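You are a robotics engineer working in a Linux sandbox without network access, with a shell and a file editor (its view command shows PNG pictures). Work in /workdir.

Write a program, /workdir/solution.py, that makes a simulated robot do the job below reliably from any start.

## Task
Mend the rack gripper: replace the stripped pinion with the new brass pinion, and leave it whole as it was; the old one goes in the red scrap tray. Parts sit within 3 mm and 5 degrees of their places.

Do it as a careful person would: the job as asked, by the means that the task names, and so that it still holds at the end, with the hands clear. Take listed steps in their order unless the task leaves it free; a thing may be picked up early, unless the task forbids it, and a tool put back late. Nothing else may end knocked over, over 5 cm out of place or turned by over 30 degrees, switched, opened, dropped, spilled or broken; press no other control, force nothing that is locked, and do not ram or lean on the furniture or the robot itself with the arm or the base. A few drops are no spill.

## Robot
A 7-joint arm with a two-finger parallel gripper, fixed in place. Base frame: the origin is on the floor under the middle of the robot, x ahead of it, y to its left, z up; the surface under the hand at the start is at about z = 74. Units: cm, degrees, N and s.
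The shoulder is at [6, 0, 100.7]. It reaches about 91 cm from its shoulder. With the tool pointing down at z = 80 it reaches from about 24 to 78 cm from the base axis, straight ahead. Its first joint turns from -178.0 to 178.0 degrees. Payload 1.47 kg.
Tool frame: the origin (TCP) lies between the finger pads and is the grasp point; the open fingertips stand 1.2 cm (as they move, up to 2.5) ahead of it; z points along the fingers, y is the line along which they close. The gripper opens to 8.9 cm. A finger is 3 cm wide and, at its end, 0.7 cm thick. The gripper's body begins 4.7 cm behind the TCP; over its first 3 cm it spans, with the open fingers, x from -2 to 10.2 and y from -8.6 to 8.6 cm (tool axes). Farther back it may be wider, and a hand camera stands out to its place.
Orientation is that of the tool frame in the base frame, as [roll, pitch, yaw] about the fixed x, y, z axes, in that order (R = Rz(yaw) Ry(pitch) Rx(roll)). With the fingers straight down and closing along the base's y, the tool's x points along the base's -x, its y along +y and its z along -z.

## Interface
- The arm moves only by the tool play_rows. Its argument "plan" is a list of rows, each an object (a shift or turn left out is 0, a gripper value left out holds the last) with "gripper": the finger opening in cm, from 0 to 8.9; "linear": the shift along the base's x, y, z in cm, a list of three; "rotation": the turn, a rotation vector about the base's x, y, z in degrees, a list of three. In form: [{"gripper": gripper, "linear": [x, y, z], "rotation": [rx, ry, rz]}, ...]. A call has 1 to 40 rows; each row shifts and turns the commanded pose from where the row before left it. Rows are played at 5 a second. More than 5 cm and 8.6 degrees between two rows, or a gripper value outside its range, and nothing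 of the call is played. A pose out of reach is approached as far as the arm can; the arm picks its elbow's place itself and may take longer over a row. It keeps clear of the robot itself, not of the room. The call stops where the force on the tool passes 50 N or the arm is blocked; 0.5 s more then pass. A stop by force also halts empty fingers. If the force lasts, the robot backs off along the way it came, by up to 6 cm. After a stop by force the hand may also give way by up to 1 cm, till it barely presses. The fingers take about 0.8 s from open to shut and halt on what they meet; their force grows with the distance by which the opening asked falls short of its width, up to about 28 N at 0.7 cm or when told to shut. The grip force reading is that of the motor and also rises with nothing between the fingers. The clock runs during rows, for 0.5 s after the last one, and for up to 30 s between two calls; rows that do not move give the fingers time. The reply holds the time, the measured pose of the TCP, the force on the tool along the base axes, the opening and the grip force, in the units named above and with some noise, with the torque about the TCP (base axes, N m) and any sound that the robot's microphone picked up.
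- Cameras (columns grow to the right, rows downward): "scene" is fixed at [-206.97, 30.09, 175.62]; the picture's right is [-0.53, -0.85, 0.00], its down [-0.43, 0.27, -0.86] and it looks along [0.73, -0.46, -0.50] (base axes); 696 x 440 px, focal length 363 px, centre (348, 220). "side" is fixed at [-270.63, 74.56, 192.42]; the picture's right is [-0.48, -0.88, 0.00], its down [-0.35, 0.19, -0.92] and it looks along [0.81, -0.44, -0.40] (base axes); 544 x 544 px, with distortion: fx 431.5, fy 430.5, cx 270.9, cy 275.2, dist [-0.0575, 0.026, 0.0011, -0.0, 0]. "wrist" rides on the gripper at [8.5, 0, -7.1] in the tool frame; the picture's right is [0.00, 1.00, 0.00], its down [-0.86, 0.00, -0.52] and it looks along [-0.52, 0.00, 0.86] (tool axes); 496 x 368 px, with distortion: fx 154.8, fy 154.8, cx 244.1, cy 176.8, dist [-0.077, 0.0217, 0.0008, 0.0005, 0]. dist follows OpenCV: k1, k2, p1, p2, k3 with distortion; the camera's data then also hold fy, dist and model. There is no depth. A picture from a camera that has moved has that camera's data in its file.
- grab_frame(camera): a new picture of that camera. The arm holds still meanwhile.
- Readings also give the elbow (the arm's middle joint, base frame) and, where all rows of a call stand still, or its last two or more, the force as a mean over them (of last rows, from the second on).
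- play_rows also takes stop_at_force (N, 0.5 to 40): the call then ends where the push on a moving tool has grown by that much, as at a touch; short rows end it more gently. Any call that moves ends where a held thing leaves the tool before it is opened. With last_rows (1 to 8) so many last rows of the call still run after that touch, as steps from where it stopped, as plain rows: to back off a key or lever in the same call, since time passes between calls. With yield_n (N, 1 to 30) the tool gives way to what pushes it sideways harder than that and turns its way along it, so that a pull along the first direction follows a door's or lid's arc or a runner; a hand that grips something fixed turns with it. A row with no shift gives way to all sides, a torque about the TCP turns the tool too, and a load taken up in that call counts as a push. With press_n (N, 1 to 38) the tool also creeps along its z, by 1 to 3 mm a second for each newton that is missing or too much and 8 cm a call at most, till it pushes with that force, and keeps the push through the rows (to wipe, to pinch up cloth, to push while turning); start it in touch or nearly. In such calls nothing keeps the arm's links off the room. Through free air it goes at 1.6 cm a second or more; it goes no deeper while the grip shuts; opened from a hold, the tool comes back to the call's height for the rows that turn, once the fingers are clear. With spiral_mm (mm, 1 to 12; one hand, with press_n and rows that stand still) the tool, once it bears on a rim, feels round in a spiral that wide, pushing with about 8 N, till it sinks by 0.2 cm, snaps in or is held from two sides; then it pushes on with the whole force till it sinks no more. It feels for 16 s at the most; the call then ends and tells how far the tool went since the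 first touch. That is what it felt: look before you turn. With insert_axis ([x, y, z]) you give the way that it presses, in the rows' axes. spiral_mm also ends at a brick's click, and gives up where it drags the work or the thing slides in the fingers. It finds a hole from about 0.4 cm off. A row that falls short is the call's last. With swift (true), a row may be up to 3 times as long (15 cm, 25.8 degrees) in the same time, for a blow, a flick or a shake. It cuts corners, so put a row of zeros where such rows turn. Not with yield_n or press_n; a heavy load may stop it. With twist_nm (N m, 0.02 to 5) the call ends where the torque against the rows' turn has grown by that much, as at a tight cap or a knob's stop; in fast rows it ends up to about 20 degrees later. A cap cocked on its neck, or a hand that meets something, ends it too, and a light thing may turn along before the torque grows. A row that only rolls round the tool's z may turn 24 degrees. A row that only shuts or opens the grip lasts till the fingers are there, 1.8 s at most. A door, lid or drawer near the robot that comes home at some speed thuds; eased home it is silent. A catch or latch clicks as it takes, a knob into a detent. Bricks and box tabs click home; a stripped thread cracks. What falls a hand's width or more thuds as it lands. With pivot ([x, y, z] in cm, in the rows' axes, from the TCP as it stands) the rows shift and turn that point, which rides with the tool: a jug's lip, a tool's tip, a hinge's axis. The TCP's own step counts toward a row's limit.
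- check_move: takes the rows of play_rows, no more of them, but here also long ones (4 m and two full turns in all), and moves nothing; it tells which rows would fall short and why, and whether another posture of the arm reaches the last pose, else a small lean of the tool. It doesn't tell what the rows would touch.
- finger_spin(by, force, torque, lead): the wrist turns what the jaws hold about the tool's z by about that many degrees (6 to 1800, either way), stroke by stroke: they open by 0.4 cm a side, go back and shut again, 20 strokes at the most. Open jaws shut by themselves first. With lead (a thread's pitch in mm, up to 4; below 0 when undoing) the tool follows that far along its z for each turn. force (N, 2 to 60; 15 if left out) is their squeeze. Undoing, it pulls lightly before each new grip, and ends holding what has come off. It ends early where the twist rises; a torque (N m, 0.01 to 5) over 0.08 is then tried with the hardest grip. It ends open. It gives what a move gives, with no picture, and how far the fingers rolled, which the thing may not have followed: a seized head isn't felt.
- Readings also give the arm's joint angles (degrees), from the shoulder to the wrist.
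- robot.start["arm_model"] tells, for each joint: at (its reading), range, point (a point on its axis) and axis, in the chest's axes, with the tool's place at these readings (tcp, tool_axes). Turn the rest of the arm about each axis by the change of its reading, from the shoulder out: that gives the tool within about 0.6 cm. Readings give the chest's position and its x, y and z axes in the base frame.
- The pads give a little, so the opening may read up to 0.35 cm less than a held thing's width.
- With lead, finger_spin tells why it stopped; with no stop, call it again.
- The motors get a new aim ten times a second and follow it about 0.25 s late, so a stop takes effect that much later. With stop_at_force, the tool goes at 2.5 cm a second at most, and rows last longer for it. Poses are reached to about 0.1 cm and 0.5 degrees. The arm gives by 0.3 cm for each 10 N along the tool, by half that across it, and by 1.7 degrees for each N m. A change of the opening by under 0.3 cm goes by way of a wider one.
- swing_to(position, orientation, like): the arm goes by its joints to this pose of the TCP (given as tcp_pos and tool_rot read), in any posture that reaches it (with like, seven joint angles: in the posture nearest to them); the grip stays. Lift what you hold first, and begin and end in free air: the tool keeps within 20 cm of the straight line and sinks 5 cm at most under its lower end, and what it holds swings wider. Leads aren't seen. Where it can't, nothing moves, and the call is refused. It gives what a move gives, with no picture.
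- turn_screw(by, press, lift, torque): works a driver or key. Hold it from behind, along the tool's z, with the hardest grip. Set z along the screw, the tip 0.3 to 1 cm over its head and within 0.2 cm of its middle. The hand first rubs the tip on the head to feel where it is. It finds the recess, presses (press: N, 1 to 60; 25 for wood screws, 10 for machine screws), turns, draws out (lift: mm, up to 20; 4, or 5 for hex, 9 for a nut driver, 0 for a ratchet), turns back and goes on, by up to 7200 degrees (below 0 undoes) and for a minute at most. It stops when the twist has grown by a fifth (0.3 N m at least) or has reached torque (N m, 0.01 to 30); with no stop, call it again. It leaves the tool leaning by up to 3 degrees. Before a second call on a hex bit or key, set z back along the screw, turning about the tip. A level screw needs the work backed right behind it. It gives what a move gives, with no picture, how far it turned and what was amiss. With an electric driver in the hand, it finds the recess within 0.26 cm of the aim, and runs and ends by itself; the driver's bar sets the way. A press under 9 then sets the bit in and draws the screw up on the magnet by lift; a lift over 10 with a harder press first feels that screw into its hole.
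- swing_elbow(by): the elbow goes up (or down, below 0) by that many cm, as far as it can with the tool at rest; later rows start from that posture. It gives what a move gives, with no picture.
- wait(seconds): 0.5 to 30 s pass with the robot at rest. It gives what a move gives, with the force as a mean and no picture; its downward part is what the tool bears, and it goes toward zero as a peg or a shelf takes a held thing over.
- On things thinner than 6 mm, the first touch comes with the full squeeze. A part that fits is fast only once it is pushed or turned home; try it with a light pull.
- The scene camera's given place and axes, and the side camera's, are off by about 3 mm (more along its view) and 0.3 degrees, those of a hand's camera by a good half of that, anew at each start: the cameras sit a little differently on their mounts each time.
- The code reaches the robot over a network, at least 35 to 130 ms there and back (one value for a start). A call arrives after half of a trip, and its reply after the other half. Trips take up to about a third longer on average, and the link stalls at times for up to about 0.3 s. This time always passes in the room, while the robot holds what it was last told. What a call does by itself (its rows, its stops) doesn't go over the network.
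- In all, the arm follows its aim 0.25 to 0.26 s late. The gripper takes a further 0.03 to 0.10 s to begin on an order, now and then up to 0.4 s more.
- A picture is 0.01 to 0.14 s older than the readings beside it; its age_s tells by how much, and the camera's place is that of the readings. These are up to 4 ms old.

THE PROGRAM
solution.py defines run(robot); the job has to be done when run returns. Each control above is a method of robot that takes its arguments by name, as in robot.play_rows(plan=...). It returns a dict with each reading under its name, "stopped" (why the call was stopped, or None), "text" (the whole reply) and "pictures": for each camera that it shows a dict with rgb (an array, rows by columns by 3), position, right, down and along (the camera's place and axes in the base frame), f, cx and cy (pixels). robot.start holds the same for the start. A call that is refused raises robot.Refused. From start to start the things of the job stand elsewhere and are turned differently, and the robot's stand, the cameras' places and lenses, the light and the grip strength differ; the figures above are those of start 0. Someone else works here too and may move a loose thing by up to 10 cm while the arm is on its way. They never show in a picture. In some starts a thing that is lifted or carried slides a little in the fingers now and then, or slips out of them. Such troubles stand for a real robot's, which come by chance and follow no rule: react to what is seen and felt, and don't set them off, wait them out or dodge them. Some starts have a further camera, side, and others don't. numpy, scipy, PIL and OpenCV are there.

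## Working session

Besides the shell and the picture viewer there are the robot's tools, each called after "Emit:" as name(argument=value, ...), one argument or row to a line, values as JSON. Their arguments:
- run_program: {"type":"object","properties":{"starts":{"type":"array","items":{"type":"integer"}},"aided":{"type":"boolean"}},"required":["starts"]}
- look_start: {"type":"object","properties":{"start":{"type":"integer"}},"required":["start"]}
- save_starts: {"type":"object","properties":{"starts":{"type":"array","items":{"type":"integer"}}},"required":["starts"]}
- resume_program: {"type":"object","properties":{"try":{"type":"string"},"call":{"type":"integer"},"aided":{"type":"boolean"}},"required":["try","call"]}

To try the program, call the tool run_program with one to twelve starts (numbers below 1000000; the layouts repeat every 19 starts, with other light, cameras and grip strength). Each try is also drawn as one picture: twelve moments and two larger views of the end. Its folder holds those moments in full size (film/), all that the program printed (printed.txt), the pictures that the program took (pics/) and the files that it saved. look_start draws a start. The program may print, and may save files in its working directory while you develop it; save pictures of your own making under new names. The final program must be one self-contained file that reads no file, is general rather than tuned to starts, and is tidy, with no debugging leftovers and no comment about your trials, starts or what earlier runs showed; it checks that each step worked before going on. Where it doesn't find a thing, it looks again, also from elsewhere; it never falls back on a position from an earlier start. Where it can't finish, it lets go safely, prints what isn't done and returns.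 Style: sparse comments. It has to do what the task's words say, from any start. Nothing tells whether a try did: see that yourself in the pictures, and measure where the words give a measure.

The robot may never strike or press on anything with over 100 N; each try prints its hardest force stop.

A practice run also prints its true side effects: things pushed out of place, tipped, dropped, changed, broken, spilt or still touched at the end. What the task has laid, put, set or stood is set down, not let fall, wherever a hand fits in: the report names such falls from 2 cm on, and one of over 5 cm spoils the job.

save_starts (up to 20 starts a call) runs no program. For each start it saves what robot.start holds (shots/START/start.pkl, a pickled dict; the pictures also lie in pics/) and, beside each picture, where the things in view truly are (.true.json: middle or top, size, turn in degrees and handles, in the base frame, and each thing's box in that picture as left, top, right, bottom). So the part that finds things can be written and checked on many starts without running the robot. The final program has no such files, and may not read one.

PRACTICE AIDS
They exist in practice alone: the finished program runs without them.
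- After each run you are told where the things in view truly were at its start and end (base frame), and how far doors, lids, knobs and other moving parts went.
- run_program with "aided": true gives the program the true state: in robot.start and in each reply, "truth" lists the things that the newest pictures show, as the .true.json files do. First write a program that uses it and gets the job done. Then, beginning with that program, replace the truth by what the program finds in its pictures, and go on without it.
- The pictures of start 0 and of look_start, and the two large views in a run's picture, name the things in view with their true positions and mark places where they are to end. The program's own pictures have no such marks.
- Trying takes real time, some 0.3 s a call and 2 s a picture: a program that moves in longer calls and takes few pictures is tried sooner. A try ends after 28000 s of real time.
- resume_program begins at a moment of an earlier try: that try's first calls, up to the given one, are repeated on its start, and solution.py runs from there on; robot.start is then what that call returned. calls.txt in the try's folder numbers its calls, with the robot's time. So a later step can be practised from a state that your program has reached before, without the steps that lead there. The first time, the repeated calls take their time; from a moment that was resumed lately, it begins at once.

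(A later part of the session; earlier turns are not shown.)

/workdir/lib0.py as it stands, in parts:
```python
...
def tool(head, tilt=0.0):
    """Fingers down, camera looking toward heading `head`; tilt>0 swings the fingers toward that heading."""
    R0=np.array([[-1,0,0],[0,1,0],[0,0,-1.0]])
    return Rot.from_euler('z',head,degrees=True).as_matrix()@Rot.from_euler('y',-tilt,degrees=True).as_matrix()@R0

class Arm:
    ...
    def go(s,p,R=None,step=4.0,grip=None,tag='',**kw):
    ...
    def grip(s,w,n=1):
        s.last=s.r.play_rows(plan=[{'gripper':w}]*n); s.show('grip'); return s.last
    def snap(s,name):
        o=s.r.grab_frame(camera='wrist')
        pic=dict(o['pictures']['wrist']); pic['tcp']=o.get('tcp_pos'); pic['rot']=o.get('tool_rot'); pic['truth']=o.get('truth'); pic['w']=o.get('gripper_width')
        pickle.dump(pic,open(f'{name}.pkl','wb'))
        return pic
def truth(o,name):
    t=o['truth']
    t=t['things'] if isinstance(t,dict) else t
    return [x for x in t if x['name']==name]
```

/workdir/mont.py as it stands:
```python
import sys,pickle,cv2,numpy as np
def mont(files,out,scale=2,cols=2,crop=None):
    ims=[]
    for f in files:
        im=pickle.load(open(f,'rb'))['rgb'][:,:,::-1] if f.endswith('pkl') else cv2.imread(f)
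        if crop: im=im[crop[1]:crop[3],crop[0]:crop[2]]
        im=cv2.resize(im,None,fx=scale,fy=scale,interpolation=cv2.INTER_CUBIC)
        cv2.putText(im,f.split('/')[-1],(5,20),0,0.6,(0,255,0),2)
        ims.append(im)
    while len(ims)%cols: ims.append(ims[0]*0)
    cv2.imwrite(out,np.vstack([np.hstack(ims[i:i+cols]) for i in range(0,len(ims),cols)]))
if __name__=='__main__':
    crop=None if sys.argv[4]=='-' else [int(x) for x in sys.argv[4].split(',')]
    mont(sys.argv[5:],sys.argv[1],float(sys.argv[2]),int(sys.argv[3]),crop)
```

View /workdir/tmp/b.png

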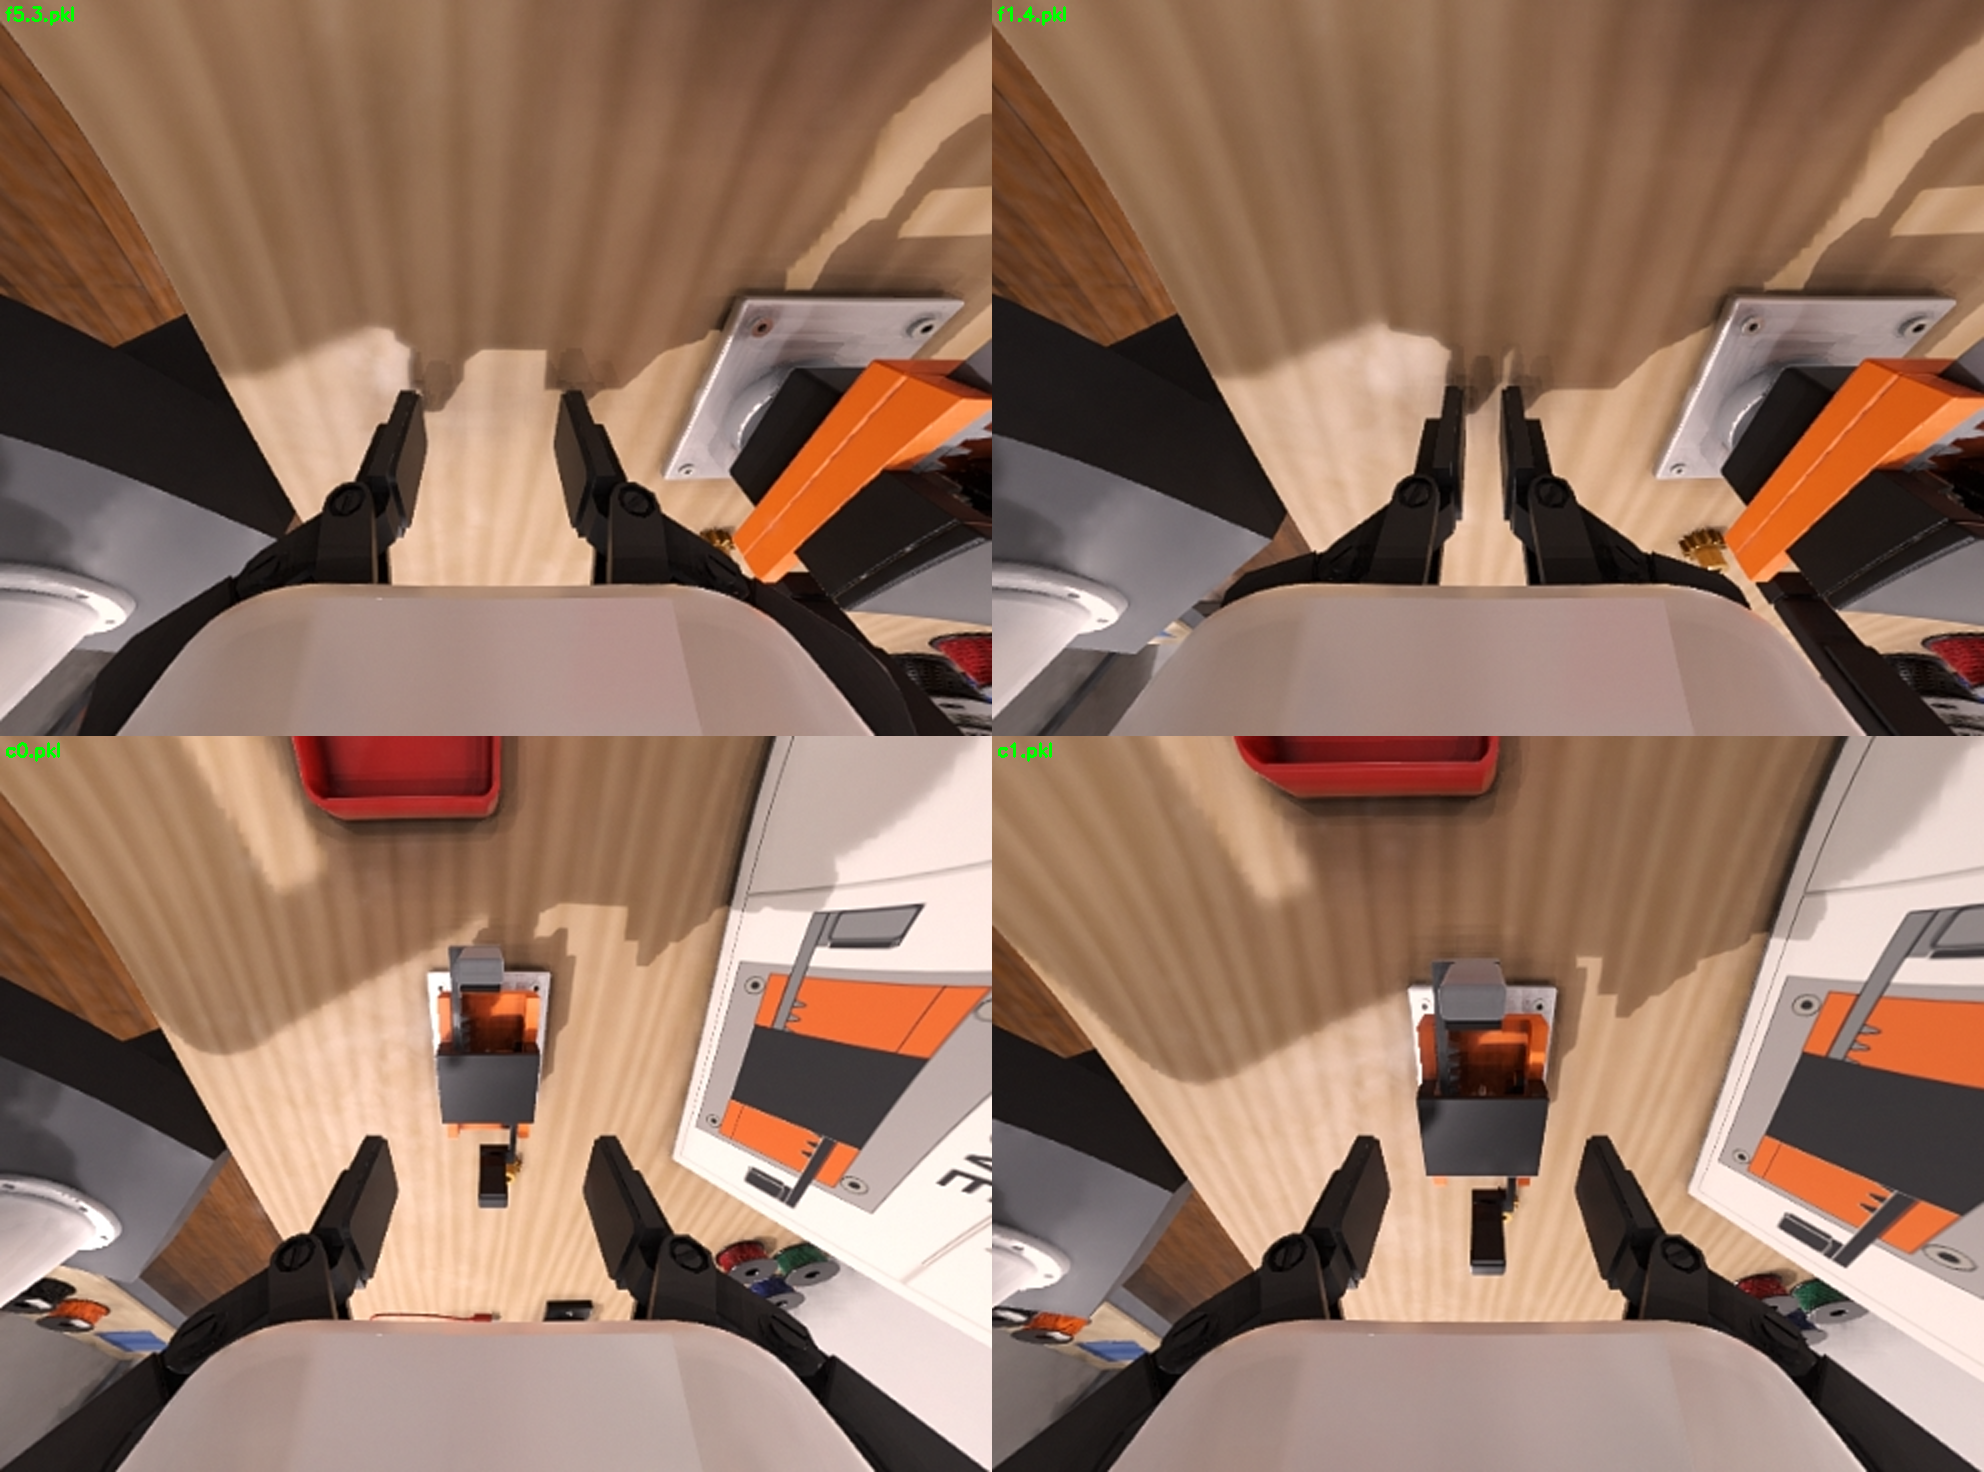

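```bash
cd /workdir; cat > body.py <<'EOF'

def run(robot):
    a=Arm(robot)
    c=np.array(truth(robot.start,'gear cover')[0]['centre']); yaw=truth(robot.start,'gear cover')[0]['yaw']
    u=np.array([np.cos(np.radians(yaw)),np.sin(np.radians(yaw)),0]); v=np.array([-u[1],u[0],0]); Z=np.array([0,0,1.])
    H=yaw
    c0=c.copy(); c0[2]=0
    spot=c0-14*v
    a.go(c0+90*Z,tool(H),grip=6.6)
    a.go(c0+84*Z); a.go(c0+81.9*Z,step=0.5,stop_at_force=5); a.snap('k0')
    a.grip(0); print(a.last['text']); a.snap('k1')
    for dz in (0.1,0.2,0.4,0.6,1.0,2):
        a.go(c0+(81.9+dz)*Z,step=0.1,tag='lift')
    a.snap('k2')
    a.go(c0+87*Z); a.snap('k3')
    a.go(spot+87*Z); a.snap('k4')
    a.go(spot+77.2*Z); a.go(spot+75.5*Z,step=0.1,stop_at_force=3); print(a.last['text']); a.snap('k5')
    a.grip(6.6); a.snap('k6')
    a.go(spot+80*Z); a.snap('k7')
    a.go(spot+88*Z,grip=8.9); a.snap('k8')
    k=0
    for h,t,dz,back in ((0,0,6,0),(0,0,4,3),(0,-25,6,5),(0,-31,6,7),(45,0,5,2),(90,0,6,0),(90,0,4,3),(90,-25,6,5),(90,-31,5,7),(90,20,4,-3),(140,0,5,2),(-60,0,5,2)):
        hd=np.array([np.cos(np.radians(H+h)),np.sin(np.radians(H+h)),0])
        a.go(c+(dz+1)*Z+back*hd*0.5,tool(H+h,t*0.5))
        a.go(c+dz*Z+back*hd,tool(H+h,t)); a.snap(f'o{k}'); k+=1
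    a.go(c+8*Z,tool(H))
    print(a.last.get('truth'))
EOF
cat lib0.py body.py > solution.py
```

```text
(no output)
```

Emit:
run_program(
  starts=[5],
  aided=true,
)

```text
start 5: the program ran to its end; ended at 63 s after 63 calls; force stops 0; side effects: none; picture: runs/005_start5/film.png
truly, at the start (base frame, cm): brass pinion middle [36.6, 41.9, 75.0], turned -154.0 degrees; gear cover middle [26.7, 49.4, 80.3], turned -45.0 degrees; red scrap tray top [10.5, 60.0, 74.4], turned -45.0 degrees; black gripper jaw middle [30.9, 46.2, 80.4], slid to 0.0 (shut 0.0, open 2.0); grey gripper jaw middle [22.6, 52.5, 80.4], slid to 0.0 (shut 0.0, open 2.0); gripper leaflet middle [36.1, 74.0, 87.3], turned -38.0 degrees; red scrap tray middle [10.5, 60.0, 75.4], turned -45.0 degrees
truly, at the end (base frame, cm): brass pinion middle [36.6, 41.9, 75.0], turned -154.0 degrees; gear cover middle [16.8, 39.5, 74.8], turned -45.0 degrees; stripped pinion middle [26.7, 49.4, 79.6], turned -45.0 degrees; red scrap tray top [10.5, 60.0, 74.4], turned -45.0 degrees; black gripper jaw middle [30.9, 46.2, 80.4], slid to 0.0 (shut 0.0, open 2.0); grey gripper jaw middle [22.6, 52.5, 80.4], slid to 0.0 (shut 0.0, open 2.0); red scrap tray middle [10.5, 60.0, 75.4], turned -45.0 degrees; gripper leaflet middle [36.1, 74.0, 87.3], turned -38.0 degrees; red wire reel middle [69.5, 51.8, 75.2], turned 135.0 degrees
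truly, parts that move: black gripper jaw slides from 0 (shut) to 20 (open) mm: 0 at the start, 0 to 0 on the way, 0 at the end; grey gripper jaw slides from 0 (shut) to 20 (open) mm: 0 at the start, 0 to 0 on the way, 0 at the end
85 g 0.1 stop None
 t 46.2 aim [29.17 51.87 86.3 ] at [29.1, 51.88, 86.31] [179.9, -15.4, -135.1] F [-0.2, 0.1, -0.4] T [-0.01, 0.04, 0.05] w 8.85 g 0.0 stop None
 t 47.6 aim [31.65 54.35 85.3 ] at [31.27, 53.93, 85.55] [179.9, -28.5, -135.1] F [-0.4, 0.2, 0.3] T [0.04, 0.02, -0.01] w 8.85 g 0.1 stop None
 t 49.9 aim [25.64 48.34 85.3 ] at [25.63, 48.26, 85.24] [-180.0, 10.0, -135.0] F [0.4, 0.7, -0.1] T [-0.02, 0.02, -0.02] w 8.85 g 0.1 stop None
 t 51.0 aim [24.58 47.28 84.3 ] at [24.5, 47.31, 84.21] [-179.6, 20.1, -134.9] F [-0.7, 0.6, 0.4] T [-0.02, -0.01, -0.05] w 8.85 g 0.0 stop None
 t 54.0 aim [26.61 50.4  86.3 ] at [26.42, 50.46, 86.2] [180.0, -0.2, -85.0] F [0.8, 1.0, 0.2] T [0.01, -0.03, -0.01] w 8.85 g 0.0 stop None
 t 55.6 aim [26.53 51.39 85.3 ] at [26.45, 51.47, 85.28] [180.0, -0.2, -85.0] F [0.3, -0.1, 0.3] T [-0.02, 0.0, 0.0] w 8.85 g 0.0 stop None
 t 56.9 aim [26.44 48.43 86.3 ] at [26.43, 51.21, 85.35] [-180.0, 0.3, -73.5] F [-0.3, -0.1, 0.7] T [-0.04, 0.0, -0.01] w 8.85 g 0.0 stop None
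 t 57.7 aim [26.18 47.47 85.3 ] at [26.45, 51.22, 85.35] [-179.8, 0.1, -73.5] F [0.2, -0.2, -0.2] T [-0.02, -0.01, -0.01] w 8.85 g 0.0 stop None
 t 62.6 aim [26.7 49.4 88.3] at [26.68, 49.28, 88.25] [179.7, 0.0, 135.1] F [0.8, -0.3, -0.2] T [0.0, 0.04, 0.01] w 8.85 g 0.0 stop None
[{'name': 'brass pinion', 'centre': [36.6, 41.9, 75.0], 'size': [2.8, 2.8, 2.0], 'yaw': -154.0, 'tilt': 0, 'foot_top_z': [74.0, 76.0]}, {'name': 'gear cover', 'centre': [16.8, 39.5, 74.8], 'size': [4.4, 5.3, 1.6], 'yaw': -45.0, 'tilt': 0, 'foot_top_z': [74.0, 75.6]}, {'name': 'stripped pinion', 'centre': [26.7, 49.4, 79.6], 'size': [2.8, 2.8, 2.0], 'yaw': -45.0, 'tilt': 0, 'foot_top_z': [78.6, 80.6]}, {'name': 'red scrap tray', 'top': [10.5, 60.0, 74.4], 'size': [11.0, 8.0], 'yaw': -45.0}, {'name': 'black gripper jaw', 'centre': [30.9, 46.2, 80.4], 'moves': 'slides', 'axis': [-0.71, 0.71, 0.0], 'now': 0.0, 'shut_open': [0.0, 2.0]}, {'name': 'grey gripper jaw', 'centre': [22.6, 52.5, 80.4], 'moves': 'slides', 'axis': [0.71, -0.71, 0.0], 'now': 0.0, 'shut_open': [0.0, 2.0]}, {'name': 'red scrap tray', 'centre': [10.5, 60.0, 75.4], 'size': [12.0, 9.0, 2.8], 'yaw': -45.0, 'tilt': 0, 'foot_top_z': [74.0, 76.8]}, {'name': 'gripper leaflet', 'centre': [36.1, 74.0, 87.3], 'size': [42.0, 19.3, 26.5], 'yaw': -38.0, 'tilt': 0, 'foot_top_z': [74.0, 100.5]}, {'name': 'red wire reel', 'centre': [69.5, 51.8, 75.2], 'size': [6.0, 6.0, 2.4], 'yaw': 135.0, 'tilt': 0, 'foot_top_z': [74.0, 76.4]}]
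```

```bash
cd /workdir; head -50 runs/005_start5/printed.txt | cut -c1-200; python3 mont.py tmp/a.png 2 3 80,60,410,300 runs/005_start5/k{0,1,2,3,4,5,6,7,8}.pkl;  python3 mont.py tmp/b.png 3 3 135,70,355,270 runs/005_start5/o{0,1,2,3,4,5,6,7,8}.pkl
```

```text
 t 2.2 aim [26.7 49.4 90. ] at [26.67, 49.41, 90.0] [-179.9, -0.1, 135.0] F [-0.2, 0.3, 0.8] T [0.0, 0.01, 0.0] w 6.62 g 0.0 stop None
 t 3.3 aim [26.7 49.4 84. ] at [26.76, 49.37, 83.89] [-179.8, -0.1, 135.0] F [-0.3, -0.2, -0.2] T [-0.02, 0.01, 0.0] w 6.62 g 0.1 stop None
 t 5.0 aim [26.7 49.4 81.9] at [26.72, 49.39, 81.88] [-179.9, -0.1, 135.0] F [0.2, -0.2, 0.1] T [0.0, -0.02, 0.0] w 6.62 g 0.1 stop None
grip t 6.6 aim None at [26.72, 49.38, 81.9] [-179.9, -0.1, 135.0] F [-0.6, -0.1, 1.1] T [0.02, -0.01, 0.04] w 5.27 g 27.7 stop None
time_s: 6.6
tcp_pos: [26.72, 49.38, 81.9]
tool_rot: [-179.9, -0.1, 135.0]
contact_force: [-0.6, -0.1, 1.1]
mean force: [-0.02, -0.05, -0.01]
torque: [0.02, -0.01, 0.04]
gripper_width: 5.27
finger_force: 27.7
joint angles: [64.5, 23.3, 2.9, 112.1, -1.4, 44.6, -66.8]
elbow: [12.8, 14.8, 125.54]
joints allow a turn about the tool's z of: [280.0, -140.0]
chest position: [0.01, 0.01, 100.7]
chest axes: [[1.0, 0.0, 0.0], [0.0, 1.0, 0.0], [0.0, 0.0, 1.0]]
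lift t 7.5 aim [26.7 49.4 82. ] at [26.71, 49.38, 81.9] [-179.9, -0.1, 135.0] F [0.5, 2.7, -3.4] T [0.0, 0.0, 0.01] w 5.27 g 27.5 stop None
lift t 8.6 aim [26.7 49.4 82.1] at [26.71, 49.38, 81.9] [-179.9, -0.1, 135.0] F [0.6, 1.2, -5.4] T [0.05, 0.0, -0.01] w 5.27 g 27.8 stop None
lift t 9.9 aim [26.7 49.4 82.3] at [26.66, 49.42, 82.45] [-180.0, -0.2, 135.0] F [-0.7, 0.7, -0.6] T [0.01, -0.02, 0.0] w 5.27 g 27.5 stop None
lift t 11.0 aim [26.7 49.4 82.5] at [26.65, 49.4, 82.49] [-179.9, -0.1, 135.0] F [0.4, -0.2, -1.4] T [0.01, 0.01, -0.03] w 5.27 g 27.8 stop None
lift t 12.6 aim [26.7 49.4 82.9] at [26.68, 49.38, 82.97] [-179.9, -0.1, 135.0] F [-0.2, -0.3, -0.3] T [-0.01, 0.02, 0.0] w 5.27 g 27.7 stop None
lift t 15.2 aim [26.7 49.4 83.9] at [26.65, 49.37, 83.88] [-179.9, -0.1, 135.0] F [-0.2, 0.6, -0.1] T [0.01, -0.01, 0.03] w 5.27 g 27.9 stop None
 t 16.3 aim [26.7 49.4 87. ] at [26.74, 49.44, 87.06] [-179.9, -0.2, 135.0] F [0.2, 0.7, 0.0] T [0.02, -0.01, -0.04] w 5.27 g 27.6 stop None
 t 18.0 aim [16.8 39.5 87. ] at [16.83, 39.47, 86.96] [-179.9, -0.1, 135.0] F [-0.8, -0.1, 0.1] T [0.03, 0.01, -0.01] w 5.27 g 27.8 stop None
 t 19.4 aim [16.8 39.5 77.2] at [16.73, 39.52, 77.26] [-179.9, -0.2, 135.0] F [-0.6, 0.4, 0.4] T [-0.01, 0.0, 0.0] w 5.27 g 27.1 stop None
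 t 22.2 aim [16.8 39.5 75.5] at [16.77, 39.51, 76.37] [-179.9, -0.1, 135.0] F [0.4, -0.5, -0.1] T [0.01, 0.01, 0.01] w 5.27 g 27.6 stop stopped in row 11: the force on the tool changed by as much as w
time_s: 22.2
tcp_pos: [16.77, 39.51, 76.37]
tool_rot: [-179.9, -0.1, 135.0]
contact_force: [0.4, -0.5, -0.1]
torque: [0.01, 0.01, 0.01]
gripper_width: 5.27
finger_force: 27.6
joint angles: [71.0, 11.9, 3.6, 141.7, -1.3, 26.4, -59.4]
elbow: [9.41, 10.57, 128.5]
joints allow a turn about the tool's z of: [270.0, -160.0]
chest position: [0.01, 0.01, 100.7]
chest axes: [[1.0, 0.0, 0.0], [0.0, 1.0, 0.0], [0.0, 0.0, 1.0]]
stopped in row 11: the force on the tool changed by as much as was asked; the commanded pose now lies on the row's line, as far along as the tool got
grip t 23.4 aim None at [16.77, 39.51, 76.37] [-179.9, -0.1, 135.0] F [0.3, -0.2, 0.3] T [-0.02, 0.01, 0.01] w 6.6 g 0.0 stop None
 t 24.3 aim [16.8 39.5 80. ] at [16.8, 39.41, 79.94] [-180.0, -0.2, 135.0] F [-0.1, 0.2, 0.9] T [0.0, 0.02, 0.01] w 6.6 g 0.0 stop None
 t 25.5 aim [16.8 39.5 88. ] at [16.75, 39.4, 87.9] [-180.0, -0.2, 134.9] F [0.0, -0.6, -0.9] T [0.01, 0.01, -0.01] w 8.85 g 0.1 stop None
 t 27.2 aim [26.7 49.4 87.3] at [26.76, 49.35, 87.23] [-179.8, -0.1, 135.0] F [0.9, 0.3, -0.4] T [0.01, 0.0, 0.02] w 8.85 g 0.1 stop None
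 t 28.0 aim [26.7 49.4 86.3] at [26.68, 49.37, 86.3] [179.9, 0.3, 135.0] F [0.1, -0.2, 0.3] T [0.01, 0.04, 0.0] w 8.85 g 0.0 stop None
 t 28.9 aim [27.76 48.34 85.3 ] at [27.75, 48.29, 85.32] [179.9, 0.3, 135.0] F [0.6, -0.3, -0.2] T [-0.01, 0.0, -0.01] w 8.85 g 0.1 stop None
 t 29.8 aim [28.82 47.28 84.3 ] at [28.76, 47.34, 84.28] [179.9, 0.2, 135.0] F [-0.1, -0.9, 0.2] T [0.01, 0.01, -0.02] w 8.85 g 0.0 stop None
 t 30.9 aim [28.47 47.63 87.3 ] at [28.42, 47.65, 87.28] [179.8, -12.1, 135.2] F [0.1, 0.5, 0.3] T [0.01, -0.06, 0.0] w 8.85 g 0.0 stop None
 t 32.1 aim [30.24 45.86 86.3 ] at [30.24, 45.91, 86.29] [180.0, -24.7, 135.1] F [0.3, 0.1, -0.3] T [0.0, 0.01, -0.02] w 8.85 g 0.0 stop None
 t 33.4 aim [29.17 46.93 87.3 ] at [29.2, 46.87, 87.24] [-180.0, -15.4, 135.1] F [-0.8, -0.2, 0.8] T [-0.01, -0.01, 0.01] w 8.85 g 0.0 stop None
```

View /workdir/tmp/a.png

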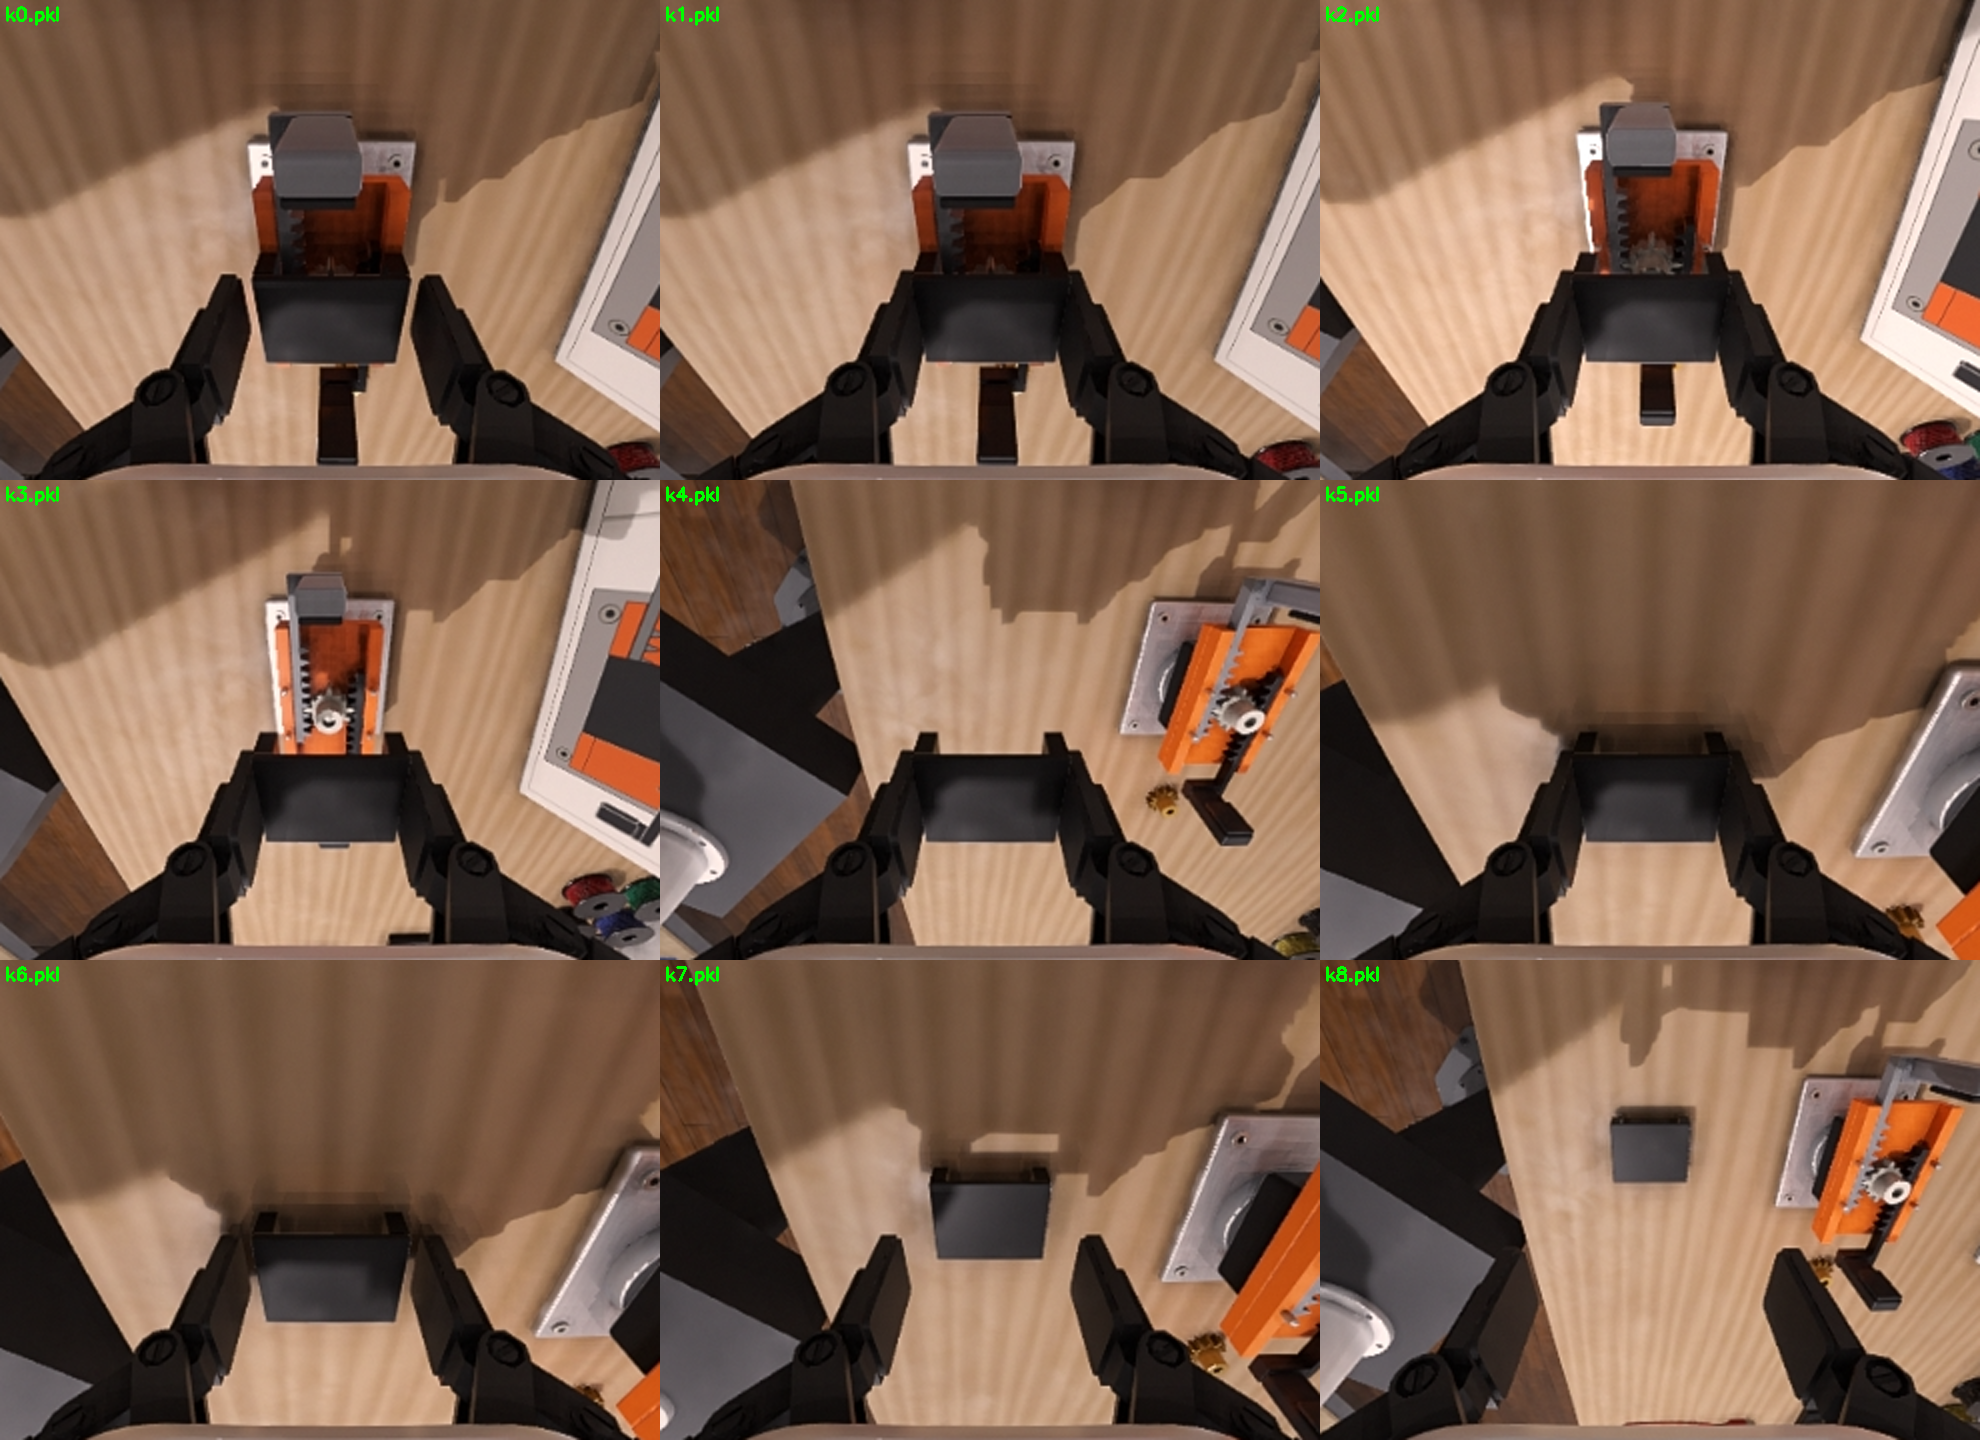

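View /workdir/tmp/b.png

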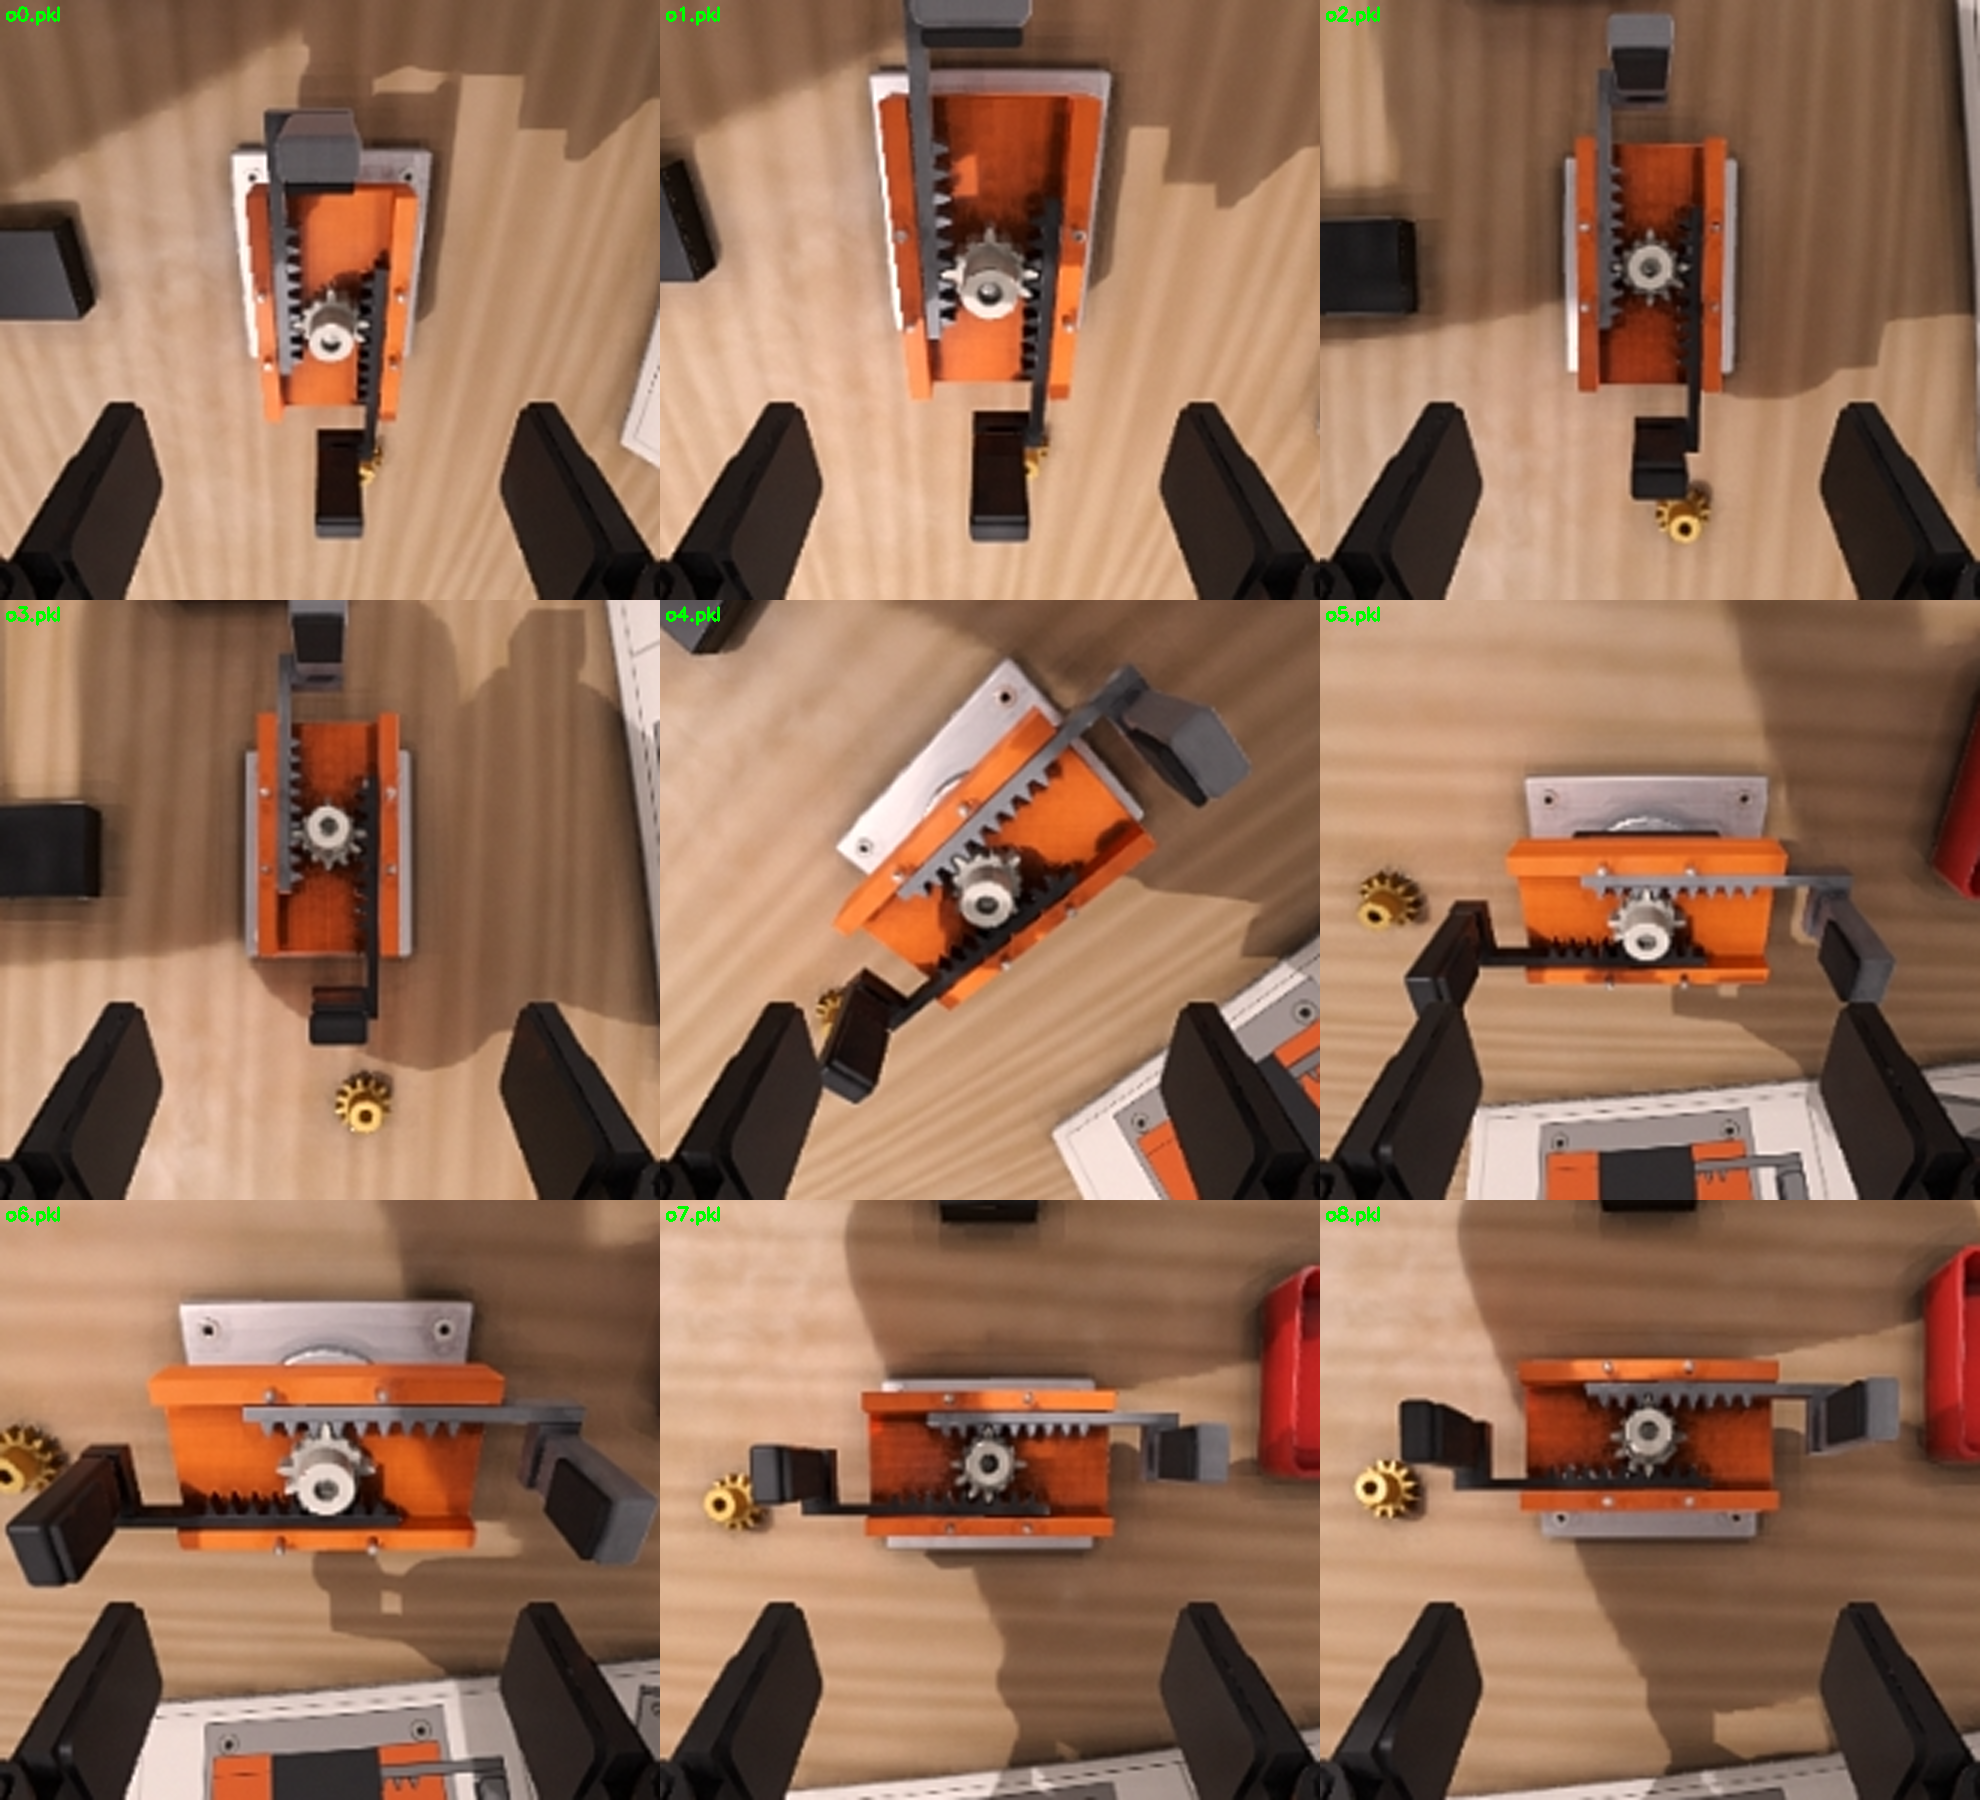

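```bash
cd /workdir; cat > vis0.py <<'EOF'
import numpy as np, cv2, pickle
def load(f): return pickle.load(open(f,'rb'))
def project(pic,P):
    d=np.asarray(P,float)-pic['position']
    z=d@pic['along']; x=d@pic['right']/z; y=d@pic['down']/z
    k1,k2,p1,p2,k3=pic.get('dist',np.zeros(5))
    r2=x*x+y*y; s=1+k1*r2+k2*r2**2+k3*r2**3
    xd=x*s+2*p1*x*y+p2*(r2+2*x*x); yd=y*s+p1*(r2+2*y*y)+2*p2*x*y
    return np.stack([pic['f']*xd+pic['cx'],pic.get('fy',pic['f'])*yd+pic['cy']],-1)
def rect(pic,c,yaw,z,hw,hh,res=0.02,grid=True):
    u=np.array([np.cos(np.radians(yaw)),np.sin(np.radians(yaw)),0]); v=np.array([-u[1],u[0],0])
    a=np.arange(-hw,hw+1e-6,res); b=np.arange(hh,-hh-1e-6,-res)
    A,B=np.meshgrid(a,b)
    P=np.array([c[0],c[1],z])+A[...,None]*u+B[...,None]*v
    q=project(pic,P).astype(np.float32)
    im=cv2.remap(pic['rgb'][:,:,::-1],q[...,0],q[...,1],cv2.INTER_CUBIC)
    if grid:
        for i in range(-int(hw),int(hw)+1):
            for j in range(-int(hh),int(hh)+1):
                cv2.circle(im,(int(round((i+hw)/res)),int(round((hh-j)/res))),2 if (i or j) else 4,(0,255,0),-1)
    return im
def tile(ims,cols,out):
    ims=list(ims)
    while len(ims)%cols: ims.append(ims[0]*0)
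    cv2.imwrite(out,np.vstack([np.hstack(ims[i:i+cols]) for i in range(0,len(ims),cols)]))
EOF
python3 - <<'EOF'
from vis0 import *
tile([rect(load(f'runs/005_start5/o{k}.pkl'),(26.7,49.4),-45,79.5,9.5,4,0.02) for k in (1,2,3,4,6,7,8,10)],2,'tmp/a.png')
EOF
cat runs/005_start5/calls.txt | tail -3
```

```text
61 57.7 s play_rows
62 57.8 s grab_frame
63 62.6 s play_rows
```

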